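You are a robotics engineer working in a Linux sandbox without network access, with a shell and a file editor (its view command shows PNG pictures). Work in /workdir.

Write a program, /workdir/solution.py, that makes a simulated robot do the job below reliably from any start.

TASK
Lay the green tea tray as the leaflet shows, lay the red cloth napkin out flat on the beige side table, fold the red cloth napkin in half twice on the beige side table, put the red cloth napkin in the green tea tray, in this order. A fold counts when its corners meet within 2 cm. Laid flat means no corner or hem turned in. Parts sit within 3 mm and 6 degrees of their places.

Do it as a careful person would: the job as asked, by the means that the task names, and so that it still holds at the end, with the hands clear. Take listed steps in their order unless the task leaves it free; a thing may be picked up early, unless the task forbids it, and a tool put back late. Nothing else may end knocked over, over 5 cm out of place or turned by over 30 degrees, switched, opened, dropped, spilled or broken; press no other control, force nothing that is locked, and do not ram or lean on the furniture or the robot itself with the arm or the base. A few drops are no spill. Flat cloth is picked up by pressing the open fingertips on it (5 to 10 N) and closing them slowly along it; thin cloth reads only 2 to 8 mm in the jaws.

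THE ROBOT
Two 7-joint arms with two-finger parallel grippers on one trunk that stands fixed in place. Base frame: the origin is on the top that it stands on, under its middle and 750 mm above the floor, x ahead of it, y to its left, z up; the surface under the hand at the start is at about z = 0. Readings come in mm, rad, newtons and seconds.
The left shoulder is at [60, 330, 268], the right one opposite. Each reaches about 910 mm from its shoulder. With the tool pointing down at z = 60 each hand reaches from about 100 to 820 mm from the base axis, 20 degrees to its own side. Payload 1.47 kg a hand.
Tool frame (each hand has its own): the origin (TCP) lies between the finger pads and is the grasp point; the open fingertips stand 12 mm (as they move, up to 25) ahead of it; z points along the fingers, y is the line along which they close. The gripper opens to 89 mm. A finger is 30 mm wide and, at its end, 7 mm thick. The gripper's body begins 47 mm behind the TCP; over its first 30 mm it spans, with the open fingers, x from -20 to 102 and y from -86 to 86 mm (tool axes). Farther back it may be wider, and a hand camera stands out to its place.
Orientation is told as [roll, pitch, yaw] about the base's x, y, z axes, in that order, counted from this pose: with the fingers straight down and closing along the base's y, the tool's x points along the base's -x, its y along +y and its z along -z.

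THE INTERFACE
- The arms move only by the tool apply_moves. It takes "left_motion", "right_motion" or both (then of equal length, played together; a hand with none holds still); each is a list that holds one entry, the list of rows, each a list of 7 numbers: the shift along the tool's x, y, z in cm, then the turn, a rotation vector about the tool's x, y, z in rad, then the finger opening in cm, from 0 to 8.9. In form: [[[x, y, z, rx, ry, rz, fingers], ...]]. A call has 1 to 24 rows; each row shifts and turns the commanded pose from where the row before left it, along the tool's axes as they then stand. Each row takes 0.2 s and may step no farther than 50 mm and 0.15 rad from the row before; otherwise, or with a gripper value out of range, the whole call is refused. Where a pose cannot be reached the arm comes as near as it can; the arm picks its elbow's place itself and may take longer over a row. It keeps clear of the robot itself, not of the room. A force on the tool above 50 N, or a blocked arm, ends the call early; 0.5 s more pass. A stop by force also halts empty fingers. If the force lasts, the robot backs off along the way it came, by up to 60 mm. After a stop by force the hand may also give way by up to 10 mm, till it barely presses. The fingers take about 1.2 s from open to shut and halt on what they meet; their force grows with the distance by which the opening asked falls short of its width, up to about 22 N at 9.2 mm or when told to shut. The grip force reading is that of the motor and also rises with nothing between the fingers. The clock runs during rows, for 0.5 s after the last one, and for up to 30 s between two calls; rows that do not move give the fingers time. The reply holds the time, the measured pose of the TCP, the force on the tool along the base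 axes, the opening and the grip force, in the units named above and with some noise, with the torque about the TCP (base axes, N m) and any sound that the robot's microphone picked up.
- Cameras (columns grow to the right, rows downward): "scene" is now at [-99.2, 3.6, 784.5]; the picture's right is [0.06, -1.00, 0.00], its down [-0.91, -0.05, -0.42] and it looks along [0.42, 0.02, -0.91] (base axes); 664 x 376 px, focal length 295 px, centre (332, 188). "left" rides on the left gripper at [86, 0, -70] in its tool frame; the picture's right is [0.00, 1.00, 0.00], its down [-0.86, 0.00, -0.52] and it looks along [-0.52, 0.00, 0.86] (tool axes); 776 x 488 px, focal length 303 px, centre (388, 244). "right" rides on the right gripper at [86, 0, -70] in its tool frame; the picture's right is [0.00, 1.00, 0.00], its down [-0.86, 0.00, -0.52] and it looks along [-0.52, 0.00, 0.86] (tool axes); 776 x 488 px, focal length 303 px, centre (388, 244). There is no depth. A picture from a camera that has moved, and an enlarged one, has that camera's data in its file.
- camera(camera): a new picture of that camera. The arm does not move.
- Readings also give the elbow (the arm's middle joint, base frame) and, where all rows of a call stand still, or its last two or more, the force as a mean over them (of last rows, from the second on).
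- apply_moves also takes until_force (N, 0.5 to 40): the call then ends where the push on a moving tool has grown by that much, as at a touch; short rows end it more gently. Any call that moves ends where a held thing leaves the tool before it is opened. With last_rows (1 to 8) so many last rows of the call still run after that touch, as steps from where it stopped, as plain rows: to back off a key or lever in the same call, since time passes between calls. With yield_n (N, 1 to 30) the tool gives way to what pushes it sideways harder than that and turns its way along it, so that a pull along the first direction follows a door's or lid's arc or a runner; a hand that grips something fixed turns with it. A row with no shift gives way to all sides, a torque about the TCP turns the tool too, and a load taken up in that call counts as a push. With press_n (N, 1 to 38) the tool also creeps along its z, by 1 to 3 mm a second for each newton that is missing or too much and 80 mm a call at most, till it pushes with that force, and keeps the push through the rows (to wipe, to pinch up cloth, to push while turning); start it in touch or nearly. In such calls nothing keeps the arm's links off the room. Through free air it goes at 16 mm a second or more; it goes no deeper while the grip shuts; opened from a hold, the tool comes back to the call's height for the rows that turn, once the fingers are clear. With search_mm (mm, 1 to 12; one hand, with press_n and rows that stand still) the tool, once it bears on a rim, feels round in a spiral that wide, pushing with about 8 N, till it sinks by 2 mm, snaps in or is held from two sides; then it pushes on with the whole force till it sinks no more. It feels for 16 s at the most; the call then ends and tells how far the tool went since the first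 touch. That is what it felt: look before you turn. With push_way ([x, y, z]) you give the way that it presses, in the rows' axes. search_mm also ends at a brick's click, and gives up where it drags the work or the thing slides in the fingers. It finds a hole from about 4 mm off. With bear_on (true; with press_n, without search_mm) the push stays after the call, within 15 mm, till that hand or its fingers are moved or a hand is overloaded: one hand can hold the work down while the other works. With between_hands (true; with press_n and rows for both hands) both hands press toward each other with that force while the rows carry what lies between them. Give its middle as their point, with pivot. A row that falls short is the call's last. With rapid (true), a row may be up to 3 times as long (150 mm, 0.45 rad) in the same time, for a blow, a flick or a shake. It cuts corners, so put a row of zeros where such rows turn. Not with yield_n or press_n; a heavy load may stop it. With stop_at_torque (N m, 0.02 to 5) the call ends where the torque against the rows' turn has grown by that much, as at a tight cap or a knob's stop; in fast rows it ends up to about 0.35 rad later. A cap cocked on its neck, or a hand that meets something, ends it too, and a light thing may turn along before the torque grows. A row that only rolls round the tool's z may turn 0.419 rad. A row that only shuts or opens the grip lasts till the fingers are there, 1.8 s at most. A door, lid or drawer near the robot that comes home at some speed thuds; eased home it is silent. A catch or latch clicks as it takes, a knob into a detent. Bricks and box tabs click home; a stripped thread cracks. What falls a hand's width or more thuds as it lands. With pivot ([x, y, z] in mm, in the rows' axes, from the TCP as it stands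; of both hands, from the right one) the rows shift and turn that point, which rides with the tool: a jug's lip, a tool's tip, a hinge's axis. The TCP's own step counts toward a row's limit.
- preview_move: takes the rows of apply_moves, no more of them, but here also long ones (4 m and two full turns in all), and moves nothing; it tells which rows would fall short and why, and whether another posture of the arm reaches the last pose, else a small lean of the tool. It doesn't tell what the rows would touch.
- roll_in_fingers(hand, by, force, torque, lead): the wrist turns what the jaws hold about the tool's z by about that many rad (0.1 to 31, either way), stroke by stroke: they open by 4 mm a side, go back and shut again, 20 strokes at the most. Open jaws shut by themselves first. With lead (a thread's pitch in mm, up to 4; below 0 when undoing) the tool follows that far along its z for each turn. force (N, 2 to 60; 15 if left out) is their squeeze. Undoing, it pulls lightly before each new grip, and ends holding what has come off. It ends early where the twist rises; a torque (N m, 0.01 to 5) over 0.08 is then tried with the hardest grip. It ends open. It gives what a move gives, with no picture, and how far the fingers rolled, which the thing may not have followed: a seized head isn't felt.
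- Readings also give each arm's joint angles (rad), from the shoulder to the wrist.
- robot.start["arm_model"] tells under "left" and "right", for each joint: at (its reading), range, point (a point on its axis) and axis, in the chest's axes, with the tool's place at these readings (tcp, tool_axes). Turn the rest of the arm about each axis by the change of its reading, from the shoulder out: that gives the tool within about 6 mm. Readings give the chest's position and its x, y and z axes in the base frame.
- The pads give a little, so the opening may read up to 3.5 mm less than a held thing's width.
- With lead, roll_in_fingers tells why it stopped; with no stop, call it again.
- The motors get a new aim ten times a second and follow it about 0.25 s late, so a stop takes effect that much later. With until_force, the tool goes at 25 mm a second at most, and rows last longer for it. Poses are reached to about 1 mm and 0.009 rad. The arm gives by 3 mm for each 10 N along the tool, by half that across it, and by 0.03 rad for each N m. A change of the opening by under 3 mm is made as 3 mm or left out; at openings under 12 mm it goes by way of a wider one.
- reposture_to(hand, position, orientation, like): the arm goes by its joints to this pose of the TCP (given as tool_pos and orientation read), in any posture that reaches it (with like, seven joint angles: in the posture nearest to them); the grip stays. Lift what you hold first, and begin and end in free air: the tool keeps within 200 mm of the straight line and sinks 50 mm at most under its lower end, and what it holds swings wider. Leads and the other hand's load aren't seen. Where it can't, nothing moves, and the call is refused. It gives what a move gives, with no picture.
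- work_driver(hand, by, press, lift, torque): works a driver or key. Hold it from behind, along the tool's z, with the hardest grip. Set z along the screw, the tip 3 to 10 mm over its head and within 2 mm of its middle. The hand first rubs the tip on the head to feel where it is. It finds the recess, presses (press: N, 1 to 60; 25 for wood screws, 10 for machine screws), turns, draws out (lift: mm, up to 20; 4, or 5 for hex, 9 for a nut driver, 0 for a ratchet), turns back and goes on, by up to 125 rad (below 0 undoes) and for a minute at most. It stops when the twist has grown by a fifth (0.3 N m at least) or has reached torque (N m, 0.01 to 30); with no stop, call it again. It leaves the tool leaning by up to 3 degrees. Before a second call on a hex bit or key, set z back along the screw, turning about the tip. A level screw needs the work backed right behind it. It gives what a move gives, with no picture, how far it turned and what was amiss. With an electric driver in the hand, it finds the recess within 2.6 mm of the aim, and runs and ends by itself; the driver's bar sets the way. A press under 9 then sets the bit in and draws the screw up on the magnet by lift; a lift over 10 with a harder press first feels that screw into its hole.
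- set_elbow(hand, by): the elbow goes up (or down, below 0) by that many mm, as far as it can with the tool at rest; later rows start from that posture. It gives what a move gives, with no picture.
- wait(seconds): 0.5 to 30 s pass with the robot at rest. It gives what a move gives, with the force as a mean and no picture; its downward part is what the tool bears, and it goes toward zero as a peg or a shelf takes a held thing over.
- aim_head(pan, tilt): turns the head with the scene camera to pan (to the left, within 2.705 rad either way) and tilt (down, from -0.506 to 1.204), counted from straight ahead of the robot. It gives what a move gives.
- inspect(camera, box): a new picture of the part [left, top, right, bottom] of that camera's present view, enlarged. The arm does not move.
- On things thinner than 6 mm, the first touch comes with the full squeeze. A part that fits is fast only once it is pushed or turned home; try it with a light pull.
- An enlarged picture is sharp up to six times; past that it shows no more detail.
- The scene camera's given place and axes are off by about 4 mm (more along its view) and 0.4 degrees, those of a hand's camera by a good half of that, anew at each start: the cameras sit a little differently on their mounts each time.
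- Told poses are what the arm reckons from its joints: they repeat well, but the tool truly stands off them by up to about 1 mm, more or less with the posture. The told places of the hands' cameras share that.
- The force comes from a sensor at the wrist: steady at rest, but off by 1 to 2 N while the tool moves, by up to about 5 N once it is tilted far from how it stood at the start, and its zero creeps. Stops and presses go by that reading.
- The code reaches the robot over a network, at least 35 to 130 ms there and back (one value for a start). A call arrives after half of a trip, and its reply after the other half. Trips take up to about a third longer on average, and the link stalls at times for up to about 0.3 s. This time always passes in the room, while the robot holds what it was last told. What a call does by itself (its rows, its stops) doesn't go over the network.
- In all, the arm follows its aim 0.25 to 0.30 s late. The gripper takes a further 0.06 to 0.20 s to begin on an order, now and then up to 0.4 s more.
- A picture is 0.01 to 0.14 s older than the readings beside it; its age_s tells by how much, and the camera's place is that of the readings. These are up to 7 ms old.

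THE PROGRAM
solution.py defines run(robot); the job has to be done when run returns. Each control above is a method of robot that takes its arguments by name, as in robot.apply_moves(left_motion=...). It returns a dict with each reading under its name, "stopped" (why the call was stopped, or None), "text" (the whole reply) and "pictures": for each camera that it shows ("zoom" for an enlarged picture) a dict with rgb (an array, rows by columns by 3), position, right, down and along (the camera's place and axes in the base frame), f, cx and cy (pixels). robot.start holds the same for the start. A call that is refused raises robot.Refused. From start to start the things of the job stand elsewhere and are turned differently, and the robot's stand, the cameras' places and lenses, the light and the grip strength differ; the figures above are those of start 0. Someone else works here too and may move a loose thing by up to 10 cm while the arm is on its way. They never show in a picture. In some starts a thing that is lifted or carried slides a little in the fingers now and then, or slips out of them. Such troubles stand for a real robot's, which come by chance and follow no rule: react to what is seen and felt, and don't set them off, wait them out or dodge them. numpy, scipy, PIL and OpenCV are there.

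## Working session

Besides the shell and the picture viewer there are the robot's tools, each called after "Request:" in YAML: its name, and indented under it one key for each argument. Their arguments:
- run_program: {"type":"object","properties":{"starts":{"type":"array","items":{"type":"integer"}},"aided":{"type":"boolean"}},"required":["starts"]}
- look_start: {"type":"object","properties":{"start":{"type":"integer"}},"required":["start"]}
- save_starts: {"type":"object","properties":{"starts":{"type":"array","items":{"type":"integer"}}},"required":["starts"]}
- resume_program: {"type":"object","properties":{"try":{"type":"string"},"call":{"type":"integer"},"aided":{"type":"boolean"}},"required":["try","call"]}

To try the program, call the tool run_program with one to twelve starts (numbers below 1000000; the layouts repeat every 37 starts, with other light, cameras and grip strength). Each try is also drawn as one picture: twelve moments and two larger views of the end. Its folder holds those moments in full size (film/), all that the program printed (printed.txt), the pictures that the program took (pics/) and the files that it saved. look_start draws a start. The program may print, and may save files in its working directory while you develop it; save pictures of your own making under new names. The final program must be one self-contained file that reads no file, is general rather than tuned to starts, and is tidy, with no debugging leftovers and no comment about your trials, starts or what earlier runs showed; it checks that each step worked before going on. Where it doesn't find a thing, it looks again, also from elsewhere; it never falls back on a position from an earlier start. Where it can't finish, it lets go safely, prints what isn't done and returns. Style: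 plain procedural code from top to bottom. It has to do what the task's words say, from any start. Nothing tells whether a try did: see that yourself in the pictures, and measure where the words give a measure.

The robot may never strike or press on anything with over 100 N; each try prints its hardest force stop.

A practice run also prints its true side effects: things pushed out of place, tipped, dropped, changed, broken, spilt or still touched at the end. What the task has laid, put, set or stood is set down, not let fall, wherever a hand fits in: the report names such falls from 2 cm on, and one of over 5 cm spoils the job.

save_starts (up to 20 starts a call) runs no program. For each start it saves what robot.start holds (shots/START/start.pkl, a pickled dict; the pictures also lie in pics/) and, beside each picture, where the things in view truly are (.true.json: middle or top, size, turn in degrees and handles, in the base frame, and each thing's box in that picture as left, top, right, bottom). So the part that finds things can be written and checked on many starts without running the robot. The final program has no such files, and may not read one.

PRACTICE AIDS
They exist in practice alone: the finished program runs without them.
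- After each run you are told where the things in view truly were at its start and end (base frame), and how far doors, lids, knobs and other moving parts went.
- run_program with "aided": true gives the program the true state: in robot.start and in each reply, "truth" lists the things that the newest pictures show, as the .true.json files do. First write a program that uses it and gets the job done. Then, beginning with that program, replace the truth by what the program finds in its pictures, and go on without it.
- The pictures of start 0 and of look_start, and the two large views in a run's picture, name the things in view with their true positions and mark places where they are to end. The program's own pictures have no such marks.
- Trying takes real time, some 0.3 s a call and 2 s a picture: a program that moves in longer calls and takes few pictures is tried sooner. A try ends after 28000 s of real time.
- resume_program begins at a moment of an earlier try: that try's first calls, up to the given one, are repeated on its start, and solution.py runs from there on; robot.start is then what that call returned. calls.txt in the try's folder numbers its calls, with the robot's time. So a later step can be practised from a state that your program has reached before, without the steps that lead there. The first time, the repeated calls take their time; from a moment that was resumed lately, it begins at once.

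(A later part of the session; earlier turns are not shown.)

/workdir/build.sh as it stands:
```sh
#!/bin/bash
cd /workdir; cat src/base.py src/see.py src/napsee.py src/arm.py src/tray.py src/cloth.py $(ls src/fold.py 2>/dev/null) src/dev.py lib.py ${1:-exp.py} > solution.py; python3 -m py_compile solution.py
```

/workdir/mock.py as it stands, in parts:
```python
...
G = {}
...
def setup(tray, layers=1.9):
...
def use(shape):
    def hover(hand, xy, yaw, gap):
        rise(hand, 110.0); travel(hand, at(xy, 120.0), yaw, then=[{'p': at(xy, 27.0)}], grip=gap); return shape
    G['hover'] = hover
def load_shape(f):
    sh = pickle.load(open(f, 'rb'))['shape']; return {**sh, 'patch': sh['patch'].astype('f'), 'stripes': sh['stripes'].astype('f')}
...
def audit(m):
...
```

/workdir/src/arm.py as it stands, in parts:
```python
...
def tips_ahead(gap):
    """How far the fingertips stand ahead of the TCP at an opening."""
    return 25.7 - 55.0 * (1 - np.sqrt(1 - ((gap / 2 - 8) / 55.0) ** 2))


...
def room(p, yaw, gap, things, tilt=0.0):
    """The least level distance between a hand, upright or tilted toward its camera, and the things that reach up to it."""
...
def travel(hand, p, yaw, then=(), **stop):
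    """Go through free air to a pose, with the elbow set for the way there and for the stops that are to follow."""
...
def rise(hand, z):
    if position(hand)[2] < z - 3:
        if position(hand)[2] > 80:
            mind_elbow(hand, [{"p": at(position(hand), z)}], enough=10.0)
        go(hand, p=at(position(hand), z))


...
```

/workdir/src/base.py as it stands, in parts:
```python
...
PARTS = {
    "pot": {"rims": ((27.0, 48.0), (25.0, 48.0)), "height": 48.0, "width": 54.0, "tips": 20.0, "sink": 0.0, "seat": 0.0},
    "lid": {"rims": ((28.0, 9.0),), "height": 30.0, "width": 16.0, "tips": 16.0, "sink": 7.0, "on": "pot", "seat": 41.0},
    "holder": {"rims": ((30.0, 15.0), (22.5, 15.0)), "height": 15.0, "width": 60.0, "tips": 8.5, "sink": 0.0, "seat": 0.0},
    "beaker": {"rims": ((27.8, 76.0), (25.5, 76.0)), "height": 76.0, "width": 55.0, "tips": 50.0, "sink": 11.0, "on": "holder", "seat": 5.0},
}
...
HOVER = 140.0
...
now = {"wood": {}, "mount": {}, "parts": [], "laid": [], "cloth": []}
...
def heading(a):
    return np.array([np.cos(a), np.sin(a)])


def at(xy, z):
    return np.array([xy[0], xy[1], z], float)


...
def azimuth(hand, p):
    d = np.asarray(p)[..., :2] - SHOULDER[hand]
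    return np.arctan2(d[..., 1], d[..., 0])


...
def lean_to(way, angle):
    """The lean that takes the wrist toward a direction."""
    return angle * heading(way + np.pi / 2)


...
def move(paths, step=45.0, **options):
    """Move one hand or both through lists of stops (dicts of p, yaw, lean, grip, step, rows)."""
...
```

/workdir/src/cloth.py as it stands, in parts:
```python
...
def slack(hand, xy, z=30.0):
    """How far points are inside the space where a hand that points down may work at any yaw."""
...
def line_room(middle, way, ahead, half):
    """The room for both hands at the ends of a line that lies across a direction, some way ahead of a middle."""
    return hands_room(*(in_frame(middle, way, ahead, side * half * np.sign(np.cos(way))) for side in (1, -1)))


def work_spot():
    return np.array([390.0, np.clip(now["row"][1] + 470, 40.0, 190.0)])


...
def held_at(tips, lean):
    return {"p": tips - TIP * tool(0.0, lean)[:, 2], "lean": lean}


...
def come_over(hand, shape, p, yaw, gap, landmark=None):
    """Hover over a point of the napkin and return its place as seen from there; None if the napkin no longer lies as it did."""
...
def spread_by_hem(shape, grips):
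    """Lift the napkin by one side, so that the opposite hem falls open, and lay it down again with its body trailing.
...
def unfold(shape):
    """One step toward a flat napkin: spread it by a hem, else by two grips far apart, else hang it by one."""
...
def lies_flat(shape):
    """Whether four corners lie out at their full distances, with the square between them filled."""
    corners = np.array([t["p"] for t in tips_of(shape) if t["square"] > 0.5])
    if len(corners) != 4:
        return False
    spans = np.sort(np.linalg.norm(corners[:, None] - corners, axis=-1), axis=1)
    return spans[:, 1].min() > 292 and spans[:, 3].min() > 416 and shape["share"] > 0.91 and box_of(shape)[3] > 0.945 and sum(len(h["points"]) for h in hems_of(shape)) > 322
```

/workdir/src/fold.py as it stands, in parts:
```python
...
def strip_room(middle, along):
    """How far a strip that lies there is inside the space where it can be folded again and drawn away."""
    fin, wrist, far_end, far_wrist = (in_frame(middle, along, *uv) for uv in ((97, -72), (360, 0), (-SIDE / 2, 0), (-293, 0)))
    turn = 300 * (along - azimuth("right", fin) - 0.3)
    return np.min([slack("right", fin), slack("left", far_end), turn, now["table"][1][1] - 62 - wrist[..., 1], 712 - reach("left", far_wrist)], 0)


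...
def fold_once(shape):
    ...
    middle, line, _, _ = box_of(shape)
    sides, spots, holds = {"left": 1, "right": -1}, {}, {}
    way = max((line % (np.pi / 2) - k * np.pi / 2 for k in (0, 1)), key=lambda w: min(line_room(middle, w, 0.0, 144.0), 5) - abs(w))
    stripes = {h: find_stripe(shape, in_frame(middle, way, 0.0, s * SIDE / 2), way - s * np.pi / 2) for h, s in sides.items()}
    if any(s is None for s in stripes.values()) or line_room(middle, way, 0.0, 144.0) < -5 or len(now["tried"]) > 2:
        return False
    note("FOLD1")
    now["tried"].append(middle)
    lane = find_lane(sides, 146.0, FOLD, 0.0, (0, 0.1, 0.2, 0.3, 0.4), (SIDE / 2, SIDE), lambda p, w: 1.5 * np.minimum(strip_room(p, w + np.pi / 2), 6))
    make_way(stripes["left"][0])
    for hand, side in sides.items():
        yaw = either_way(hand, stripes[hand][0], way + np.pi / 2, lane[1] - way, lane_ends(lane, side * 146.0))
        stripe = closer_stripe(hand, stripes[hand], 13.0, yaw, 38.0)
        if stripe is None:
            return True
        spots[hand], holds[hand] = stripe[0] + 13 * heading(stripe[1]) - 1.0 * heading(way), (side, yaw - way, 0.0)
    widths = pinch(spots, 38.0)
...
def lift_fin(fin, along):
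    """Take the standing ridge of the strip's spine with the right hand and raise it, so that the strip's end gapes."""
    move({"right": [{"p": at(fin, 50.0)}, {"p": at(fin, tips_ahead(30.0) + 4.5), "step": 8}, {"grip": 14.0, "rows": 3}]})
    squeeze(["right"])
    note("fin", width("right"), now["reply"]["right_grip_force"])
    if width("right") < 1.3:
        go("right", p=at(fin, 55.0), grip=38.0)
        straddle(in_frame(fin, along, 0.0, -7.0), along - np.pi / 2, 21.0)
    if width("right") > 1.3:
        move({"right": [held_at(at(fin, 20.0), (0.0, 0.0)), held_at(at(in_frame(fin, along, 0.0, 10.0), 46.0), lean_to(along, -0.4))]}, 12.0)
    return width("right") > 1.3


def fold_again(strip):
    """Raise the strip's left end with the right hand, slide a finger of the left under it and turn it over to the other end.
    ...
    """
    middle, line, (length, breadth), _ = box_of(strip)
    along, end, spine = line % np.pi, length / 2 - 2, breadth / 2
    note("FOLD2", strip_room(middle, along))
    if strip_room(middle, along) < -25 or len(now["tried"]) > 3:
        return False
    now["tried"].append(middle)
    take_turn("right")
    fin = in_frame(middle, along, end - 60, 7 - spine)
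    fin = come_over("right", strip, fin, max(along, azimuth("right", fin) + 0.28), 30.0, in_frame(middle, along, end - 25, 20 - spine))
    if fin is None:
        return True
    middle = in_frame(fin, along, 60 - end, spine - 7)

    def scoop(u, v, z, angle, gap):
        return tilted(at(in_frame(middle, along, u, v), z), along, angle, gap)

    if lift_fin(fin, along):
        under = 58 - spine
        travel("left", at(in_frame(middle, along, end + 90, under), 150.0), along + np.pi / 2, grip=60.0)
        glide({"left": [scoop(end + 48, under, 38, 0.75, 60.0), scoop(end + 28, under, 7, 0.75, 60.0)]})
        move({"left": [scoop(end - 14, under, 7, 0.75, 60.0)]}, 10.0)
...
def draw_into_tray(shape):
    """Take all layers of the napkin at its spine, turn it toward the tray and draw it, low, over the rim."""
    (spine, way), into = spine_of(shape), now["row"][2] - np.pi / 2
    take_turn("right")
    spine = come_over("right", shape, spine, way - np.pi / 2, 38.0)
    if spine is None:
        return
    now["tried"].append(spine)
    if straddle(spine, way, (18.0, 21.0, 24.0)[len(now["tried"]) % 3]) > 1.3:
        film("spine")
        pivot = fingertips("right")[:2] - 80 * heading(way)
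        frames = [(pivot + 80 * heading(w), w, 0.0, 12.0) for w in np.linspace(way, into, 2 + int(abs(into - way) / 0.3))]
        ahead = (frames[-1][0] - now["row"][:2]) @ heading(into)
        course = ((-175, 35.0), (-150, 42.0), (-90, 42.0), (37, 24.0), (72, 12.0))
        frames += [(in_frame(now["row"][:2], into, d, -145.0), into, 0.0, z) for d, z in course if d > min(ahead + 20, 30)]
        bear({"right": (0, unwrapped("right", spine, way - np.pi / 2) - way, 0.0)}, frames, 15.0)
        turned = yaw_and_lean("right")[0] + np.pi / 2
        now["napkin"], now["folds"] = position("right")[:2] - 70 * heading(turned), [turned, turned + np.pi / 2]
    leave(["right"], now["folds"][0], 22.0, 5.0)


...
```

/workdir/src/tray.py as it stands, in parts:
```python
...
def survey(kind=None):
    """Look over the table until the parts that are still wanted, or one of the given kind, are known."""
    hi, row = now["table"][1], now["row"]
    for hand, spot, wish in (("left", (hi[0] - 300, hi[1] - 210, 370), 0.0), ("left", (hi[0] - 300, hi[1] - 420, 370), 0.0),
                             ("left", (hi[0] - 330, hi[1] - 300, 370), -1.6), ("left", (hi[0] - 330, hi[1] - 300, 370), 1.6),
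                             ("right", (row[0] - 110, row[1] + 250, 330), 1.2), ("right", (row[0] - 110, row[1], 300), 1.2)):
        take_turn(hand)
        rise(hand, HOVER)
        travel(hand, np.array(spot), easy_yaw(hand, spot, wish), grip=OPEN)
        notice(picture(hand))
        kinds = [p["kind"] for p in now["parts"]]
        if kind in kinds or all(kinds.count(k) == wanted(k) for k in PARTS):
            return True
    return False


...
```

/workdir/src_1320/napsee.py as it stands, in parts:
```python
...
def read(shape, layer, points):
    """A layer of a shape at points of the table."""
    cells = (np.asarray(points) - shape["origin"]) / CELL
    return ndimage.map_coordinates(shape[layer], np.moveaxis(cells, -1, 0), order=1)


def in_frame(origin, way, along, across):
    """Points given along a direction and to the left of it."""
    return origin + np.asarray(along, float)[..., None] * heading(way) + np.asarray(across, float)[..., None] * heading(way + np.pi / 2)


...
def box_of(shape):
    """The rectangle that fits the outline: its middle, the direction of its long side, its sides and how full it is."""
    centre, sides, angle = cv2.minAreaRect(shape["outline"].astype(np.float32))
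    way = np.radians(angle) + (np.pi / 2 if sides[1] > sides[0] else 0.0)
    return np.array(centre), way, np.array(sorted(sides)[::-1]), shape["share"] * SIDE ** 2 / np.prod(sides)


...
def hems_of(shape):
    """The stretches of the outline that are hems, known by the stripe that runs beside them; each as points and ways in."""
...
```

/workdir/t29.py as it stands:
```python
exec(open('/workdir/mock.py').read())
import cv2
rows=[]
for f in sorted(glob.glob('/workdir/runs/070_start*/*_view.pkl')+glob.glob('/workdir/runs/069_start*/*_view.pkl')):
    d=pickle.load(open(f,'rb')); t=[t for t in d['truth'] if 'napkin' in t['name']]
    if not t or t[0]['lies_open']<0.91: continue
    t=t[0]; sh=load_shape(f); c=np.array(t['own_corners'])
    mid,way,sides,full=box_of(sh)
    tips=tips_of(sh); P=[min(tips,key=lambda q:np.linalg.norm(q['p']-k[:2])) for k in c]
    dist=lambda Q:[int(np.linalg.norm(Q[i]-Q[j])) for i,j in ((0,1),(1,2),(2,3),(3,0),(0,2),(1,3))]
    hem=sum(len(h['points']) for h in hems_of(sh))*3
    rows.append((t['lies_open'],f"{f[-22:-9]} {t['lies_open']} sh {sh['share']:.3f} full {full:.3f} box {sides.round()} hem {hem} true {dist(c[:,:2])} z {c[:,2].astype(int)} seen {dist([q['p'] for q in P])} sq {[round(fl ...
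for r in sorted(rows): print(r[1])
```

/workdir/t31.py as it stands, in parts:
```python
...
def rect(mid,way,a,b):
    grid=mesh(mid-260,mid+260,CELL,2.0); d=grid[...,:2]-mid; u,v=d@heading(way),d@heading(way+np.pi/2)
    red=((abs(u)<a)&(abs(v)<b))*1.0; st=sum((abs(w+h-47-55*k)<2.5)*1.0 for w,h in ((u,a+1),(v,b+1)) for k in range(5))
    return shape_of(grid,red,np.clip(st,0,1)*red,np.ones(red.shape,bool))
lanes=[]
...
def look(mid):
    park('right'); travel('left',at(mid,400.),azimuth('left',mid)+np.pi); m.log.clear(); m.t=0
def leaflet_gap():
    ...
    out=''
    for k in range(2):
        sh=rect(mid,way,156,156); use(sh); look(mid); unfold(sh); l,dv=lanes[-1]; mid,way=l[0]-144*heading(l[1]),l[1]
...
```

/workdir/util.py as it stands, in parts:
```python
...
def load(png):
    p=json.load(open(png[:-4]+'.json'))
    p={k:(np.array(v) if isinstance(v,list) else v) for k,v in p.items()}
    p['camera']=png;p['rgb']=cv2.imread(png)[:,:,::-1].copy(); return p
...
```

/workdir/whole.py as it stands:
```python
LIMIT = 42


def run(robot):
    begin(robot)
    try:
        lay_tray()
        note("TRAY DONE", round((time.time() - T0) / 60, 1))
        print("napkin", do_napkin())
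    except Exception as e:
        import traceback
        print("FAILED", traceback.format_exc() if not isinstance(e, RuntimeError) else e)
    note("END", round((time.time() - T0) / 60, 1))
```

```bash
cd /workdir && python3 - <<'E'
def sub(f, a, b):
    s=open(f).read(); assert s.count(a)==1, (f,a,s.count(a)); open(f,'w').write(s.replace(a,b))
F='src/fold.py'
sub(F,'azimuth("right", fin) - 0.3)','azimuth("right", fin) - 0.36)')
sub(F,'azimuth("right", fin) + 0.28)','azimuth("right", fin) + 0.43)')
sub(F,'''        frames = [(pivot + 80 * heading(w), w, 0.0, 12.0) for w in np.linspace(way, into, 2 + int(abs(into - way) / 0.3))]
''','''        inward = np.array([min(now["row"][0] - 100 - pivot[0], 0.0), 0.0])
        turn = [(way + k * (into - way), k * k * inward) for k in np.linspace(0, 1, 6)]
        frames = [(pivot + shift + 80 * heading(w), w, 0.0, 12.0) for w, shift in turn]
''')
sub(F,'-145.0','-139.0')
E
./build.sh whole.py; sed -i 's/^    for k in range(2):/    for k in range(0):/' t31.py; python3 t31.py 2>&1 | cut -c1-200
cat > t32.py <<'E'
exec(open('/workdir/t31.py').read().split('for tray in')[0])
for tray in [(x,y) for x in (322,372) for y in (-434,-334,-284,-234,-184)]:
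  out=''
  for faces in (0.1,np.pi):
    for k in (-1,1):
        m=setup(tray,2.2); mid=work_spot()+[20,60]
        sh=rect(mid,faces,156,156); use(sh); look(mid)
        G['flaw']=lambda hems,w: 1.0*(np.cos(w-(faces-k*np.pi/2))>0.8)
        s=np.sign(np.cos(faces)); gr={h:{'p':in_frame(mid,faces,144,q*s*119),'ridge':faces+np.pi} for h,q in (('left',1),('right',-1))}
        spread_by_hem(sh,gr); l,dv=lanes[-1]; mid,way=l[0]-144*heading(l[1]),l[1]
        out+=f"| {way:.2f} {l[2][0][0]:.0f} free {dv[0]:.0f} want {line_room(mid,way+k*np.pi/2,144.,119.):.0f} fold {max(line_room(mid,way+j*np.pi/2,0.,144.) for j in (0,1)):.0f} "
  print(tray,out)
E
python3 t32.py
```

```text
(322, -434) 
   fold1 True [400.  51.] -0.4 250 free 8 lies 1 room 8 arms 50 wall 36 joint 0.33 t 29 things 52
   fold2 True arms 15 wall 21 joint 0.12 t 40 L[472. 176.  43.] R[488. 108.  68.] [461. 149.  56.  16.] [490. 112.  59.  16.] things 77
   carry [-32.  -2.] [-1.57  0.  ] arms 232 wall 29 joint 0.09 t 33 things 11('r', [377, -506, 114, 26], [430, -513, 31, 85])
(322, -384) 
   fold1 True [400.  51.] -0.4 250 free 6 lies -3 room 8 arms 50 wall 38 joint 0.32 t 29 things 48
   fold2 True arms 12 wall 58 joint 0.12 t 39 L[469. 168.  43.] R[488. 108.  68.] [458. 142.  56.  16.] [490. 112.  59.  16.] things 69
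   carry [-31.  -2.] [4.71 6.28] arms 293 wall 78 joint 0.09 t 31 things 11('r', [377, -456, 114, 26], [430, -463, 31, 85])
(322, -334) 
   fold1 True [388.  55.] -0.3 250 free 1 lies -8 room 27 arms 53 wall 71 joint 0.26 t 29 things 42
   fold2 True arms 12 wall 113 joint 0.17 t 40 L[445. 178.  43.] R[470. 121.  68.] [436. 151.  56.  16.] [471. 124.  59.  16.] things 46
   carry [-32.  -2.] [4.71 6.28] arms 328 wall 138 joint 0.08 t 31 things 9('r', [487, -58, 93, 22], [518, -59, 5, 75])
(322, -284) 
   fold1 True [398. 135.] -0.3 250 free 5 lies 0 room 6 arms 53 wall 141 joint 0.24 t 29 things 33
   fold2 True arms 15 wall 148 joint 0.06 t 40 L[457. 266.  43.] R[480. 201.  68.] [449. 239.  56.  16.] [481. 204.  59.  16.] things 69
   carry [-32.  -2.] [4.71 6.28] arms 290 wall 177 joint 0.11 t 32 things 11('r', [377, -356, 114, 26], [430, -363, 31, 85])
(322, -234) 
   fold1 True [398. 155.] -0.3 250 free 2 lies -13 room 1 arms 53 wall 195 joint 0.24 t 30 things 38
   fold2 True arms 12 wall 193 joint 0.06 t 41 L[455. 278.  43.] R[480. 221.  68.] [446. 251.  56.  16.] [481. 224.  59.  16.] things 44
   carry [-31.  -2.] [4.71 6.28] arms 317 wall 227 joint 0.10 t 31 things 2('r', [497, 42, 93, 22], [518, 41, 5, 75])
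(322, -184) 
   fold1 True [378. 195.] -0.3 235 free 0 lies -16 room -16 arms 53 wall 249 joint 0.25 t 30 things 45
   fold2 True arms -3 wall 234 joint 0.01 t 41 L[418. 315.  45.] R[460. 261.  68.] [516. 340. 102.  26.] [505. 301.  94.  18.] things 17
   carry [-32.  -2.] [4.71 6.28] arms 253 wall 284 joint -26.64 t 103 things -12('r', [511, 99, 107, 26], [526, 91, 5, 100])
(372, -434) 
   fold1 True [398.  25.] -0.3 250 free 3 lies 32 room 41 arms 53 wall 36 joint 0.32 t 29 things 81
   fold2 True arms 15 wall 23 joint 0.11 t 41 L[457. 156.  43.] R[480.  91.  68.] [449. 129.  56.  16.] [481.  94.  59.  16.] things 103
   carry [-32.  -2.] [-1.57  0.  ] arms 254 wall 23 joint 0.26 t 31 things 11('r', [427, -506, 114, 26], [480, -513, 31, 85])
(372, -384) 
   fold1 True [398.  45.] -0.3 250 free 5 lies 32 room 34 arms 53 wall 31 joint 0.28 t 29 things 85
   fold2 True arms 15 wall 58 joint 0.09 t 40 L[457. 176.  43.] R[480. 111.  68.] [449. 149.  56.  16.] [481. 114.  59.  16.] things 81
   carry [-32.  -2.] [4.71 6.28] arms 283 wall 90 joint 0.26 t 31 things 11('r', [427, -456, 114, 26], [480, -463, 31, 85])
(372, -334) 
   fold1 True [408. 145.] -0.3 250 free 6 lies 25 room 7 arms 53 wall 100 joint 0.27 t 29 things 74
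   fold2 True arms 15 wall 90 joint 0.09 t 40 L[467. 276.  43.] R[490. 211.  68.] [459. 249.  56.  16.] [491. 214.  59.  16.] things 113
   carry [-32.  -2.] [4.71 6.28] arms 250 wall 129 joint 0.25 t 31 things 11('r', [427, -406, 114, 26], [480, -413, 31, 85])
(372, -284) 
   fold1 True [398. 135.] -0.3 250 free 5 lies 30 room 6 arms 53 wall 141 joint 0.24 t 29 things 81
   fold2 True arms 15 wall 148 joint 0.06 t 40 L[457. 266.  43.] R[480. 201.  68.] [449. 239.  56.  16.] [481. 204.  59.  16.] things 75
   carry [-32.  -2.] [4.71 6.28] arms 293 wall 177 joint 0.25 t 31 things 11('r', [427, -356, 114, 26], [480, -363, 31, 85])
(372, -234) 
   fold1 True [408. 145.] -0.3 250 free 6 lies -11 room 7 arms 53 wall 195 joint 0.27 t 29 things 70
   fold2 True arms 12 wall 195 joint 0.08 t 41 L[465. 268.  43.] R[490. 211.  68.] [456. 241.  56.  16.] [491. 214.  59.  16.] things 47
   carry [-32.  -2.] [4.71 6.28] arms 348 wall 223 joint 0.25 t 30 things 11('r', [427, -306, 114, 26], [480, -313, 31, 85])
(372, -184) 
   fold1 True [366. 179.] -0.2 205 free 2 lies -13 room 3 arms 55 wall 250 joint 0.23 t 29 things 58
   fold2 True arms 12 wall 239 joint 0.04 t 41 L[411. 307.  43.] R[441. 252.  68.] [405. 279.  56.  16.] [442. 256.  59.  16.] things 35
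   carry [-32.  -2.] [4.71 6.28] arms 312 wall 213 joint 0.27 t 30 things 11('r', [427, -256, 114, 26], [480, -263, 31, 85])
(322, -434) | 0.20 348 free 2 want -7 fold 19 | 0.78 326 free 5 want 25 fold 80 | 2.36 326 free 4 want 26 fold 83 | 3.92 326 free 4 want 26 fold 85 
(322, -334) | -0.20 326 free 3 want 12 fold 50 | -0.78 326 free 5 want 1 fold 56 | 2.36 326 free 4 want 26 fold 56 | 2.36 303 free 10 want 12 fold 55 
(322, -284) | -0.20 348 free 2 want 10 fold 72 | -0.67 303 free 8 want 10 fold 67 | 2.36 326 free 4 want 19 fold 48 | 2.47 303 free 2 want 15 fold 67 
(322, -234) | -0.20 348 free 2 want 10 fold 72 | -0.20 348 free 2 want -148 fold 75 | 2.47 303 free 2 want -11 fold 53 | 2.74 303 free 6 want 16 fold 64 
(322, -184) | -0.20 348 free 2 want 3 fold 72 | -0.20 348 free 2 want -156 fold 72 | 2.74 281 free 2 want -121 fold 53 | 2.74 281 free 2 want 5 fold 53 
(372, -434) | -0.78 370 free 4 want 38 fold 78 | -0.78 370 free 4 want 21 fold 78 | 2.36 370 free 3 want 39 fold 64 | 2.36 370 free 3 want 22 fold 64 
(372, -334) | -0.78 370 free 4 want 43 fold 63 | -0.78 370 free 4 want 18 fold 63 | 2.36 370 free 3 want 12 fold 51 | 2.36 370 free 3 want 13 fold 51 
(372, -284) | -0.20 348 free 3 want 10 fold 72 | -0.78 348 free 2 want 12 fold 58 | 2.36 348 free 1 want 12 fold 47 | 2.74 348 free 7 want 27 fold 77 
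(372, -234) | -0.20 370 free 3 want 6 fold 76 | -0.20 370 free 3 want -160 fold 76 | 2.74 348 free 8 want -99 fold 61 | 2.74 348 free 8 want 14 fold 61 
(372, -184) | -0.20 370 free 7 want 6 fold 72 | -0.20 370 free 7 want -187 fold 72 | 2.74 326 free -1 want -135 fold 50 | 2.74 303 free 8 want 13 fold 57 
```

```bash
cd /workdir && python3 - <<'E'
def sub(f, a, b):
    s=open(f).read(); assert s.count(a)==1, (f,a,s.count(a)); open(f,'w').write(s.replace(a,b))
F='src/fold.py'
sub(F,'max(along, azimuth("right", fin) + 0.43)','np.clip(azimuth("right", fin) + 0.43, along, along + 0.1)')
E
./build.sh whole.py; cat > t33.py <<'E'
exec(open('/workdir/t31.py').read().split('for tray in')[0])
tray=(322,-184); m=setup(tray,2.2); mid,way=np.array([378.,195.]),-0.3
now['folds']=[way]
sh=rect(mid,way,76,158); use(sh); look(mid); ok=fold_again(sh); print('   fold2',ok,audit(m),leaflet_gap())
mid=now['napkin']; sh=rect(mid,way,78,79); use(sh); look(mid); draw_into_tray(sh); print(audit(m))
for s in m.log[::4]: print(s['right'][1].round(),s['right'][0].round(2))
E
python3 t33.py | head -50; python3 - <<'E'
import json,glob,collections
c=collections.Counter()
for d in glob.glob('/workdir/shots/*'):
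    fs=glob.glob(d+'/pics/*scene.true.json')
    if not fs: continue
    t=json.load(open(fs[0])); t=t if isinstance(t,list) else t.get('things',t)
    a=[x for x in t if x['name']=='green tea tray']; b=[x for x in t if 'leaflet' in x['name']]
    if a: c[(tuple(a[0]['centre'][:2]), b and b[0]['centre'][1]-a[0]['centre'][1] or None)]+=1; 
    if a and a[0]['centre'][1]>-240: print(d.split('/')[-1],a[0]['centre'][:2],end='; ')
print(); print(sorted(c.items(),key=str))
E
```

```text
   fold2 True arms -3 wall 204 joint -0.75 t 40 L[418. 315.  45.] R[460. 260.  68.] [516. 340. 102.  26.] [505. 301.  94.  18.] things 17
arms 289 wall 216 joint -14.72 t 75
[ 330. -470.  320.] [-0.58  0.68  0.47  0.33 -0.31  2.53  2.72]
[ 330. -470.  320.] [-0.58  0.68  0.47  0.33 -0.31  2.53  2.72]
[ 330. -470.  320.] [-0.58  0.68  0.47  0.33 -0.31  2.53  2.72]
[ 339. -417.  301.] [-0.44  0.68  0.54  0.4  -0.33  2.51  2.5 ]
[ 352. -346.  276.] [-0.24  0.7   0.63  0.51 -0.38  2.44  2.23]
[ 364. -275.  251.] [-5.56 -4.58  6.59 17.4   4.95 -3.4  -5.26]
[ 377. -205.  226.] [-5.37 -4.45  6.66 17.22  5.24 -3.57 -5.43]
[ 389. -134.  201.] [-5.27 -4.37  6.69 17.29  5.44 -3.67 -5.68]
[402. -63. 176.] [-5.22 -4.32  6.69 17.4   5.63 -3.79 -5.98]
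[414.   8. 151.] [-5.22 -4.3   6.66 17.57  5.79 -3.93 -6.32]
[426.  79. 126.] [-5.23 -4.33  6.6  17.79  5.92 -4.09 -6.71]
[431.  96.  47.] [-5.26 -4.23  6.68 17.88  6.03 -4.21 -6.83]
[431.  96.  44.] [-5.26 -4.23  6.69 17.88  6.03 -4.22 -6.83]
[425.  98.  45.] [-5.25 -4.22  6.68 17.87  6.03 -4.21 -6.82]
[420.  99.  47.] [-5.24 -4.22  6.68 17.85  6.03 -4.21 -6.81]
[418. 100.  42.] [-5.54 -4.17  6.18 17.85  6.53 -4.21 -6.64]
[417. 100.  39.] [-5.81 -4.24  5.68 17.85  7.   -4.3  -6.22]
[417. 100.  39.] [-5.78 -4.23  5.74 17.85  6.93 -4.29 -5.67]
[417. 100.  39.] [-5.75 -4.21  5.79 17.84  6.86 -4.28 -5.13]
[417. 100.  38.] [-5.71 -4.19  5.85 17.83  6.79 -4.26 -4.58]
[417. 100.  38.] [-5.66 -4.18  5.92 17.83  6.71 -4.25 -4.04]
[417. 100.  38.] [-5.62 -4.16  5.98 17.82  6.64 -4.25 -3.51]
[417. 100.  37.] [-5.58 -4.15  6.05 17.82  6.56 -4.24 -2.97]
[417. 100.  37.] [-5.53 -4.14  6.12 17.81  6.48 -4.24 -2.43]
[417. 100.  37.] [-5.48 -4.13  6.2  17.8   6.41 -4.24 -1.9 ]
[417. 100.  37.] [-5.43 -4.12  6.27 17.79  6.33 -4.24 -1.36]
[416. 100.  36.] [-5.37 -4.11  6.34 17.78  6.24 -4.24 -0.83]
[414.  96.  36.] [-5.33 -4.1   6.39 17.75  6.18 -4.24 -0.43]
[409.  85.  36.] [-5.32 -4.07  6.41 17.7   6.17 -4.22 -0.32]
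[399.  73.  36.] [-5.31 -4.03  6.43 17.63  6.15 -4.19 -0.2 ]
[389.  63.  36.] [-5.27 -4.    6.47 17.57  6.12 -4.17  0.04]
[378.  56.  36.] [-5.24 -3.98  6.49 17.52  6.1  -4.15  0.17]
[363.  50.  36.] [-5.2  -3.94  6.51 17.46  6.09 -4.12  0.3 ]
[347.  46.  36.] [-5.15 -3.92  6.54 17.42  6.06 -4.1   0.56]
[333.  44.  36.] [-5.11 -3.9   6.56 17.38  6.05 -4.09  0.7 ]
[312.  21.  46.] [-5.07 -3.86  6.58 17.26  6.03 -4.02  0.82]
[291.  -9.  59.] [-5.05 -3.83  6.57 17.13  6.02 -3.92  0.81]
[291. -26.  64.] [-5.07 -3.82  6.57 17.09  6.01 -3.89  0.78]
[291. -69.  66.] [-5.11 -3.76  6.59 16.97  6.   -3.83  0.7 ]
[ 290. -105.   64.] [-5.16 -3.71  6.6  16.88  6.   -3.8   0.62]
[ 290. -150.   58.] [-5.21 -3.62  6.64 16.78  6.   -3.79  0.52]
[ 290. -194.   52.] [-5.28 -3.53  6.7  16.69  6.02 -3.79  0.4 ]
[ 290. -236.   43.] [-5.91 -3.4   6.27 16.62  6.29 -3.81  0.39]
[ 290. -256.   36.] [-5.96 -3.33  6.3  16.6   6.28 -3.84  0.31]
[ 291. -261.   61.] [-5.97 -3.49  6.3  16.61  6.27 -3.69  0.29]
23 [322.0, -184.0]; 8 [372.0, -184.0]; 5 [322.0, -234.0]; 17 [322.0, -184.0]; 27 [372.0, -234.0]; 13 [372.0, -184.0]; 31 [322.0, -234.0]; 20 [372.0, -234.0]; 34 [322.0, -234.0]; 
[(((322.0, -184.0), -55.0), 2), (((322.0, -234.0), -53.0), 1), (((322.0, -234.0), -58.0), 1), (((322.0, -234.0), None), 1), (((322.0, -384.0), 19.0), 1), (((322.0, -384.0), None), 1), (((372.0, -184.0), -22.0), 1), (((372.0, -184.0), -55.0), 1), (((372.0, -234.0), -39.0), 1), (((372.0, -234.0), None), 1), (((372.0, -284.0), -55.0), 1), (((372.0, -284.0), -60.0), 1), (((372.0, -284.0), None), 1), (((372.0, -334.0), None), 1), (((372.0, -384.0), None), 1), (((372.0, -434.0), -27.0), 1), (((372.0, -434.0), -35.0), 1), (((372.0, -434.0), -55.0), 1), (((372.0, -434.0), 64.0), 1), (((372.0, -434.0), None), 5)]
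```

```bash
cd /workdir && python3 - <<'E'
def sub(f, a, b):
    s=open(f).read(); assert s.count(a)==1, (f,a,s.count(a)); open(f,'w').write(s.replace(a,b))
F='src/fold.py'
sub(F,'((97, -72), (360, 0)','((82, -72), (360, 0)')
sub(F,'''    move({"right": [{"p": at(fin, 50.0)}, {"p": at(fin, tips_ahead(30.0) + 4.5), "step": 8}, {"grip": 14.0, "rows": 3}]})
''','''    lean = 0.14 if slack("right", fin) < 5 else 0.0
    above, down = (held_at(at(fin, z + 8 * lean), lean_to(along, -lean)) for z in (26.0, 5.8))
    move({"right": [above, dict(down, step=8), {"grip": 14.0, "rows": 3}]})
''')
sub(F,'''        move({"right": [held_at(at(fin, 20.0), (0.0, 0.0)), held_at''','''        move({"right": [held_at(at(fin, 20.0), lean_to(along, -lean)), held_at''')
sub(F,'''    fin = in_frame(middle, along, end - 60, 7 - spine)
    fin = come_over("right", strip, fin, np.clip(azimuth("right", fin) + 0.43, along, along + 0.1), 30.0, in_frame(middle, along, end - 25, 20 - spine))
    if fin is None:
        return True
    middle = in_frame(fin, along, 60 - end, spine - 7)
''','''    post, corner = in_frame(middle, along, [end - 100, end - 25], [7 - spine, 20 - spine])
    seen = come_over("right", strip, post, np.clip(azimuth("right", post) + 0.45, along, along + 0.1), 30.0, corner)
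    if seen is None:
        return True
    middle, fin = middle + seen - post, seen + 40 * heading(along)
''')
sub(F,'lambda p, w: 1.5 * np.minimum(strip_room(p, w + np.pi / 2), 6))','lambda p, w: np.interp(strip_room(p, w + np.pi / 2), [-500, 0, 20], [-1000, 0, 10]))')
E
./build.sh whole.py; python3 -c "
exec(open('/workdir/mock.py').read()); print(tips_ahead(30.0)+4.5-24)"; python3 t31.py 2>&1 | cut -c1-170
```

```text
5.75272678794342
(322, -434) 
   fold1 True [400.  21.] -0.4 250 free 7 lies -3 room 22 arms 50 wall 41 joint 0.35 t 29 things 48
   fold2 True arms 15 wall 29 joint 0.15 t 41 L[472. 146.  43.] R[488.  78.  68.] [461. 119.  56.  16.] [490.  82.  59.  16.] things 83
   carry [-32.  -2.] [4.71 6.28] arms 262 wall 25 joint 0.09 t 32 things 11('r', [377, -506, 114, 26], [430, -513, 31, 85])
(322, -384) 
   fold1 True [400.  21.] -0.4 250 free 6 lies -3 room 22 arms 50 wall 39 joint 0.35 t 29 things 48
   fold2 True arms 15 wall 61 joint 0.15 t 40 L[472. 146.  43.] R[488.  78.  68.] [461. 119.  56.  16.] [490.  82.  59.  16.] things 63
   carry [-31.  -2.] [4.71 6.28] arms 307 wall 74 joint 0.10 t 31 things 10('r', [487, -101, 93, 22], [518, -109, 5, 75])
(322, -334) 
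   fold1 True [388.  55.] -0.3 250 free 1 lies -8 room 30 arms 53 wall 71 joint 0.26 t 29 things 42
   fold2 True arms 12 wall 113 joint 0.16 t 40 L[445. 178.  43.] R[470. 121.  68.] [436. 151.  56.  16.] [471. 124.  59.  16.] things 46
   carry [-31.  -2.] [4.71 6.28] arms 324 wall 138 joint 0.08 t 31 things 9('r', [487, -58, 93, 22], [518, -59, 5, 75])
(322, -284) 
   fold1 True [398. 165.] -0.3 250 free 7 lies 19 room 1 arms 53 wall 148 joint 0.25 t 30 things 38
   fold2 True arms 15 wall 141 joint 0.06 t 40 L[457. 296.  43.] R[480. 231.  68.] [449. 269.  56.  16.] [481. 234.  59.  16.] things 74
   carry [-31.  -2.] [-1.57  0.  ] arms 264 wall 177 joint 0.10 t 31 things 11('r', [377, -356, 114, 26], [430, -363, 31, 85])
(322, -234) 
   fold1 True [398. 165.] -0.3 250 free 6 lies -9 room 1 arms 53 wall 197 joint 0.25 t 30 things 38
   fold2 True arms 15 wall 191 joint 0.06 t 41 L[457. 296.  43.] R[480. 231.  68.] [449. 269.  56.  16.] [481. 234.  59.  16.] things 52
   carry [-32.  -2.] [4.71 6.28] arms 309 wall 227 joint 0.10 t 31 things 4('r', [497, 52, 93, 22], [518, 41, 5, 75])
(322, -184) 
   fold1 True [366. 199.] -0.2 205 free 5 lies -10 room -0 arms 55 wall 253 joint 0.24 t 29 things 45
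   fold2 True arms 15 wall 233 joint 0.05 t 41 L[412. 335.  43.] R[441. 272.  68.] [407. 307.  56.  16.] [442. 276.  59.  16.] things 43
   carry [-32.  -2.] [4.71 6.28] arms 290 wall 210 joint 0.12 t 30 things 11('r', [377, -256, 114, 26], [430, -263, 31, 85])
(372, -434) 
   fold1 True [398.  25.] -0.3 250 free 3 lies 32 room 44 arms 53 wall 36 joint 0.32 t 29 things 81
   fold2 True arms 15 wall 23 joint 0.10 t 41 L[457. 156.  43.] R[480.  91.  68.] [449. 129.  56.  16.] [481.  94.  59.  16.] things 103
   carry [-32.  -2.] [4.71 6.28] arms 254 wall 23 joint 0.27 t 31 things 11('r', [427, -506, 114, 26], [480, -513, 31, 85])
(372, -384) 
   fold1 True [398.  45.] -0.3 250 free 5 lies 32 room 37 arms 53 wall 31 joint 0.28 t 29 things 85
   fold2 True arms 15 wall 58 joint 0.14 t 41 L[457. 176.  43.] R[480. 111.  68.] [449. 149.  56.  16.] [481. 114.  59.  16.] things 81
   carry [-32.  -2.] [4.71 6.28] arms 283 wall 90 joint 0.26 t 31 things 11('r', [427, -456, 114, 26], [480, -463, 31, 85])
(372, -334) 
   fold1 True [408. 105.] -0.3 250 free 8 lies 22 room 21 arms 53 wall 87 joint 0.27 t 29 things 76
   fold2 True arms 12 wall 99 joint 0.13 t 41 L[465. 228.  43.] R[490. 171.  68.] [456. 201.  56.  16.] [491. 174.  59.  16.] things 88
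   carry [-31.  -2.] [4.71 6.28] arms 275 wall 130 joint 0.26 t 31 things 11('r', [427, -406, 114, 26], [480, -413, 31, 85])
(372, -284) 
   fold1 True [418. 135.] -0.3 250 free 25 lies 25 room 16 arms 53 wall 143 joint 0.29 t 29 things 61
   fold2 True arms 12 wall 147 joint 0.08 t 40 L[475. 258.  43.] R[500. 201.  68.] [466. 231.  56.  16.] [501. 204.  59.  16.] things 75
   carry [-32.  -2.] [-1.57  0.  ] arms 296 wall 168 joint 0.25 t 31 things 11('r', [427, -356, 114, 26], [480, -363, 31, 85])
(372, -234) 
   fold1 True [408. 165.] -0.3 250 free 19 lies 8 room 4 arms 53 wall 198 joint 0.27 t 29 things 71
   fold2 True arms 15 wall 190 joint 0.08 t 41 L[467. 296.  43.] R[490. 231.  68.] [459. 269.  56.  16.] [491. 234.  59.  16.] things 63
   carry [-32.  -2.] [4.71 6.28] arms 328 wall 223 joint 0.25 t 31 things 11('r', [427, -306, 114, 26], [480, -313, 31, 85])
(372, -184) 
   fold1 True [398. 185.] -0.3 250 free 1 lies -17 room -4 arms 53 wall 249 joint 0.25 t 30 things 60
   fold2 True arms 12 wall 235 joint 0.07 t 41 L[455. 308.  43.] R[480. 251.  68.] [446. 281.  56.  16.] [481. 254.  59.  16.] things 42
   carry [-31.  -2.] [4.71 6.28] arms 320 wall 276 joint 0.27 t 30 things 11('r', [427, -256, 114, 26], [480, -263, 31, 85])
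```

```bash
cd /workdir && python3 - <<'E'
def sub(f, a, b):
    s=open(f).read(); assert s.count(a)==1, (f,a,s.count(a)); open(f,'w').write(s.replace(a,b))
sub('src/tray.py','''    rise(hand, HOVER)
    travel(hand, at(grasp, HOVER), yaw, then''','''    if room(grasp, yaw, gap, things, tilt) < 2:
        gap = PARTS[kind]["width"] + 9.0
    rise(hand, HOVER)
    travel(hand, at(grasp, HOVER), yaw, then''')
E
sed -i 's/^LIMIT = 42/LIMIT = 44/' whole.py; ./build.sh whole.py; python3 - <<'E'
exec(open('/workdir/mock.py').read())
import time
for s in (4,30,36,7,10):
    m=setup((372,-434))
    for f in sorted(glob.glob(f'/workdir/runs/070_start{s}/*_view.pkl'))[2:]:
        sh=load_shape(f); d=pickle.load(open(f,'rb')); t=[t for t in d['truth'] if 'napkin' in t['name']][0]
        got=[]; G['note']=lambda *a: got.append(a); now.update(held=[],tried=[])
        for n in ('spread','spread_by_hem','hang','draw_in'):
            def fn(*a): pass
            fn.__name__=n; G[n]=fn
        t0=time.time(); fl=lies_flat(sh); unfold(sh)
        print(s,f[-13:-9],t['lies_open'],fl,got[0][0],np.round(got[0][1],1),[x[1] for x in got[0][2]] if got[0][0]!='HANG' else '',round(time.time()-t0,1))
E
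```

```text
4 0474 0.44 False SPREAD 2.4 ['hem', 'hem'] 0.1
4 0530 0.57 False SPREAD 2.1 ['corner', 'corner'] 0.1
4 0603 0.84 False SPREAD_BY_HEM 7.1 ['hem', 'corner'] 0.2
4 0661 0.94 False SPREAD_BY_HEM 6.8 ['corner', 'corner'] 0.2
4 0713 0.91 False SPREAD_BY_HEM 6.1 ['corner', 'hem'] 0.4
4 0776 0.98 False SPREAD_BY_HEM 6.0 ['corner', 'hem'] 0.2
4 0846 0.97 False SPREAD_BY_HEM 6.5 ['corner', 'corner'] 0.4
4 0917 0.96 True SPREAD_BY_HEM 6.5 ['corner', 'corner'] 0.3
30 0470 0.58 False SPREAD_BY_HEM 7.3 ['hem', 'corner'] 0.3
30 0550 0.75 False SPREAD_BY_HEM 4.7 ['cloth', 'corner'] 0.2
30 0611 0.8 False SPREAD_BY_HEM 8.0 ['corner', 'corner'] 0.3
30 0664 0.94 False SPREAD_BY_HEM 6.5 ['corner', 'corner'] 0.3
30 0717 0.92 False SPREAD_BY_HEM 8.0 ['corner', 'corner'] 0.4
30 0778 0.94 False SPREAD_BY_HEM 7.5 ['corner', 'corner'] 0.4
30 0834 0.95 False SPREAD_BY_HEM 7.8 ['corner', 'corner'] 0.4
30 0894 0.98 True SPREAD_BY_HEM 6.5 ['corner', 'corner'] 0.4
36 0443 0.34 False SPREAD 1.8 ['hem', 'tip'] 0.1
36 0527 0.49 False SPREAD_BY_HEM 7.8 ['corner', 'corner'] 0.1
36 0579 0.85 False SPREAD_BY_HEM 8.0 ['corner', 'corner'] 0.3
36 0632 0.84 False SPREAD_BY_HEM 7.6 ['corner', 'corner'] 0.3
36 0698 0.89 False SPREAD_BY_HEM 8.0 ['corner', 'corner'] 0.3
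36 0772 0.92 False SPREAD_BY_HEM 8.0 ['corner', 'corner'] 0.3
36 0830 0.92 False SPREAD_BY_HEM 7.1 ['hem', 'corner'] 0.2
36 0903 0.92 False SPREAD_BY_HEM 8.0 ['corner', 'corner'] 0.3
7 0409 0.42 False SPREAD 2.6 ['corner', 'hem'] 0.1
7 0472 0.42 False SPREAD_BY_HEM 7.0 ['corner', 'hem'] 0.1
7 0525 0.46 False SPREAD 2.1 ['hem', 'hem'] 0.2
7 0602 0.5 False SPREAD 2.2 ['corner', 'corner'] 0.1
7 0655 0.92 False SPREAD_BY_HEM 6.5 ['hem', 'corner'] 0.3
7 0706 0.85 False SPREAD_BY_HEM 6.5 ['hem', 'corner'] 0.4
7 0758 0.84 False SPREAD_BY_HEM 6.3 ['hem', 'corner'] 0.3
7 0816 0.81 False SPREAD_BY_HEM 6.2 ['hem', 'corner'] 0.3
7 0874 0.81 False SPREAD_BY_HEM 6.9 ['hem', 'corner'] 0.2
10 0461 0.61 False SPREAD_BY_HEM 7.1 ['hem', 'corner'] 0.2
10 0529 0.85 False SPREAD_BY_HEM 7.5 ['corner', 'corner'] 0.3
10 0584 0.89 False SPREAD_BY_HEM 7.9 ['corner', 'corner'] 0.3
10 0646 0.85 False SPREAD_BY_HEM 7.6 ['corner', 'corner'] 0.3
10 0703 0.82 False SPREAD_BY_HEM 7.9 ['corner', 'corner'] 0.3
10 0754 0.97 False SPREAD_BY_HEM 6.8 ['corner', 'corner'] 0.4
10 0820 0.98 False SPREAD_BY_HEM 6.5 ['corner', 'corner'] 0.6
10 0880 0.98 False SPREAD_BY_HEM 6.7 ['corner', 'corner'] 0.4
10 0932 0.98 True SPREAD_BY_HEM 6.5 ['corner', 'corner'] 0.4
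```

```bash
cd /workdir && python3 t29.py 2>/dev/null | cut -c1-220 | tail -32
```

```text
0_start4/0713 0.91 sh 0.903 full 0.918 box [317. 307.] hem 810 true [306, 281, 307, 309, 430, 421] z [ 1  4  1 11] seen [305, 281, 308, 312, 428, 424] sq [1.0, 0.3, 0.4, 1.0] an [102, 92, 101, 100]
0_start7/0655 0.92 sh 0.922 full 0.934 box [314. 311.] hem 858 true [278, 285, 300, 298, 431, 390] z [ 1 17  1  1] seen [276, 302, 298, 298, 428, 402] sq [1.0, 0.6, 0.6, 0.5] an [99, 127, 108, 96]
_start30/0717 0.92 sh 0.913 full 0.949 box [311. 307.] hem 828 true [284, 273, 281, 301, 409, 396] z [1 1 1 9] seen [300, 266, 298, 302, 420, 404] sq [0.8, 0.2, 0.2, 1.0] an [120, 124, 97, 111]
_start36/0772 0.92 sh 0.900 full 0.907 box [314. 313.] hem 876 true [270, 276, 314, 301, 439, 378] z [ 1 11  1  7] seen [279, 288, 311, 301, 435, 397] sq [1.0, 0.5, 1.0, 1.0] an [113, 110, 105, 104]
_start36/0830 0.92 sh 0.904 full 0.907 box [315. 314.] hem 807 true [278, 282, 309, 292, 438, 381] z [ 1 13  2  2] seen [284, 295, 308, 290, 437, 395] sq [1.0, 0.2, 1.0, 0.6] an [112, 118, 103, 108]
_start36/0903 0.92 sh 0.898 full 0.905 box [314. 313.] hem 813 true [292, 264, 309, 303, 438, 386] z [1 8 1 7] seen [299, 255, 311, 303, 436, 388] sq [1.0, 0.2, 1.0, 1.0] an [103, 129, 104, 103]
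_start23/0689 0.93 sh 0.907 full 0.957 box [308. 306.] hem 933 true [280, 301, 287, 279, 407, 404] z [ 1  1  1 17] seen [291, 296, 299, 284, 412, 416] sq [0.5, 1.0, 1.0, 0.5] an [109, 97, 99, 117]
0_start4/0661 0.94 sh 0.930 full 0.934 box [316. 313.] hem 924 true [309, 294, 260, 306, 399, 426] z [ 1 17  1 10] seen [312, 300, 278, 309, 413, 434] sq [1.0, 1.0, 0.2, 1.0] an [97, 93, 87, 92]
_start30/0664 0.94 sh 0.933 full 0.943 box [314. 312.] hem 984 true [287, 295, 293, 266, 412, 395] z [ 1  1  1 12] seen [312, 293, 296, 280, 425, 410] sq [0.7, 0.5, 1.0, 0.6] an [109, 127, 106, 122]
_start30/0778 0.94 sh 0.932 full 0.942 box [313. 313.] hem 951 true [304, 290, 265, 299, 398, 421] z [1 1 4 9] seen [303, 305, 278, 301, 414, 426] sq [0.7, 1.0, 0.3, 1.0] an [120, 116, 85, 97]
_start14/0553 0.95 sh 0.949 full 0.943 box [317. 315.] hem 1089 true [307, 310, 305, 305, 432, 437] z [1 1 1 3] seen [306, 310, 304, 309, 431, 438] sq [1.0, 1.0, 1.0, 1.0] an [96, 101, 97, 95]
_start30/0834 0.95 sh 0.942 full 0.955 box [315. 310.] hem 942 true [300, 281, 272, 302, 408, 409] z [1 1 1 9] seen [313, 289, 288, 305, 424, 421] sq [1.0, 0.5, 0.2, 1.0] an [107, 128, 98, 99]
0_start0/0593 0.96 sh 0.943 full 0.960 box [313. 311.] hem 1032 true [302, 313, 308, 304, 435, 433] z [2 1 1 5] seen [298, 307, 303, 301, 428, 428] sq [1.0, 1.0, 1.0, 1.0] an [97, 102, 108, 90]
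0_start3/0741 0.96 sh 0.915 full 0.959 box [308. 307.] hem 990 true [278, 311, 312, 302, 415, 436] z [1 2 1 3] seen [284, 305, 305, 297, 416, 426] sq [0.4, 1.0, 1.0, 1.0] an [111, 97, 96, 96]
0_start4/0917 0.96 sh 0.956 full 0.959 box [317. 312.] hem 1032 true [308, 299, 310, 305, 439, 426] z [1 1 1 8] seen [307, 297, 312, 308, 438, 428] sq [1.0, 0.9, 0.9, 1.0] an [102, 109, 106, 97]
0_start6/0722 0.96 sh 0.944 full 0.963 box [313. 311.] hem 1065 true [298, 308, 308, 308, 429, 434] z [1 1 2 3] seen [296, 304, 306, 304, 425, 431] sq [1.0, 1.0, 1.0, 1.0] an [102, 100, 101, 101]
_start14/0959 0.96 sh 0.964 full 0.944 box [320. 316.] hem 1080 true [308, 312, 291, 308, 445, 416] z [1 1 1 1] seen [307, 311, 298, 302, 445, 417] sq [1.0, 1.0, 1.0, 0.2] an [105, 101, 103, 128]
0_start3/0563 0.97 sh 0.921 full 0.958 box [310. 307.] hem 1065 true [308, 298, 308, 313, 425, 442] z [ 1  5 15  4] seen [300, 296, 304, 305, 420, 433] sq [1.0, 1.0, 1.0, 1.0] an [101, 98, 95, 97]
0_start3/0689 0.97 sh 0.925 full 0.959 box [312. 307.] hem 1029 true [307, 314, 312, 300, 441, 431] z [1 3 1 3] seen [297, 307, 304, 293, 429, 420] sq [1.0, 1.0, 1.0, 1.0] an [106, 100, 94, 93]
0_start3/0806 0.97 sh 0.927 full 0.964 box [309. 309.] hem 996 true [308, 312, 314, 294, 439, 430] z [5 2 1 7] seen [300, 307, 308, 288, 429, 422] sq [1.0, 1.0, 1.0, 1.0] an [98, 98, 99, 94]
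0_start4/0846 0.97 sh 0.959 full 0.965 box [317. 311.] hem 849 true [307, 295, 310, 311, 436, 429] z [1 1 1 9] seen [305, 293, 311, 313, 433, 431] sq [1.0, 0.7, 0.9, 1.0] an [106, 109, 102, 97]
_start10/0754 0.97 sh 0.947 full 0.965 box [312. 312.] hem 1005 true [301, 289, 271, 297, 408, 412] z [ 1  4  1 14] seen [301, 293, 292, 294, 419, 415] sq [1.0, 0.3, 0.2, 0.6] an [105, 134, 114, 125]
0_start1/0690 0.98 sh 0.950 full 0.962 box [314. 312.] hem 1038 true [310, 292, 307, 314, 441, 424] z [2 1 1 2] seen [305, 292, 304, 311, 436, 421] sq [1.0, 0.3, 1.0, 1.0] an [96, 108, 96, 101]
0_start3/0615 0.98 sh 0.932 full 0.965 box [311. 308.] hem 1077 true [301, 315, 313, 316, 438, 443] z [1 3 1 5] seen [294, 307, 305, 310, 427, 434] sq [1.0, 1.0, 1.0, 1.0] an [101, 96, 97, 95]
0_start3/0874 0.98 sh 0.925 full 0.958 box [311. 308.] hem 972 true [310, 315, 310, 294, 442, 427] z [1 1 1 3] seen [303, 309, 301, 287, 431, 417] sq [1.0, 1.0, 1.0, 0.9] an [97, 101, 96, 94]
0_start4/0776 0.98 sh 0.966 full 0.961 box [318. 314.] hem 891 true [305, 291, 313, 307, 441, 419] z [1 3 1 9] seen [304, 290, 313, 311, 439, 422] sq [1.0, 0.3, 1.0, 1.0] an [101, 100, 105, 94]
_start10/0820 0.98 sh 0.959 full 0.973 box [315. 310.] hem 1059 true [301, 302, 290, 305, 433, 414] z [ 1  3  1 13] seen [296, 304, 287, 310, 428, 420] sq [1.0, 0.5, 0.6, 1.0] an [100, 129, 119, 120]
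_start10/0880 0.98 sh 0.953 full 0.964 box [315. 312.] hem 1035 true [294, 296, 299, 305, 441, 404] z [ 1  1  1 13] seen [308, 289, 303, 307, 434, 419] sq [1.0, 0.5, 1.0, 0.8] an [96, 128, 107, 123]
_start10/0932 0.98 sh 0.955 full 0.965 box [314. 313.] hem 1059 true [302, 302, 296, 304, 439, 412] z [ 1  1  3 14] seen [303, 299, 294, 312, 436, 418] sq [1.0, 0.6, 1.0, 0.7] an [98, 128, 102, 126]
_start30/0894 0.98 sh 0.978 full 0.973 box [317. 315.] hem 1077 true [306, 303, 306, 311, 436, 432] z [1 1 1 9] seen [311, 299, 307, 312, 434, 435] sq [1.0, 0.7, 0.8, 1.0] an [99, 123, 120, 100]
0_start1/0759 0.99 sh 0.961 full 0.977 box [313. 312.] hem 1089 true [311, 305, 315, 312, 446, 434] z [1 6 1 2] seen [308, 304, 311, 306, 439, 431] sq [1.0, 1.0, 1.0, 1.0] an [97, 101, 99, 98]
```

```bash
cd /workdir && python3 - <<'E'
def sub(f, a, b):
    s=open(f).read(); assert s.count(a)==1, (f,a,s.count(a)); open(f,'w').write(s.replace(a,b))
sub('src/cloth.py','''    return spans[:, 1].min() > 292 and spans[:, 3].min() > 416 and shape["share"] > 0.91 and box_of(shape)[3] > 0.945 and sum(len(h["points"]) for h in hems_of(shape)) > 322
''','''    hemmed = sum(len(hem["points"]) for hem in hems_of(shape))
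    return spans[:, 1].min() > 290 and spans[:, 3].min() > 416 and shape["share"] > 0.91 and box_of(shape)[3] > 0.94 and hemmed > 320
''')
E
./build.sh whole.py
```

```text
(no output)
```

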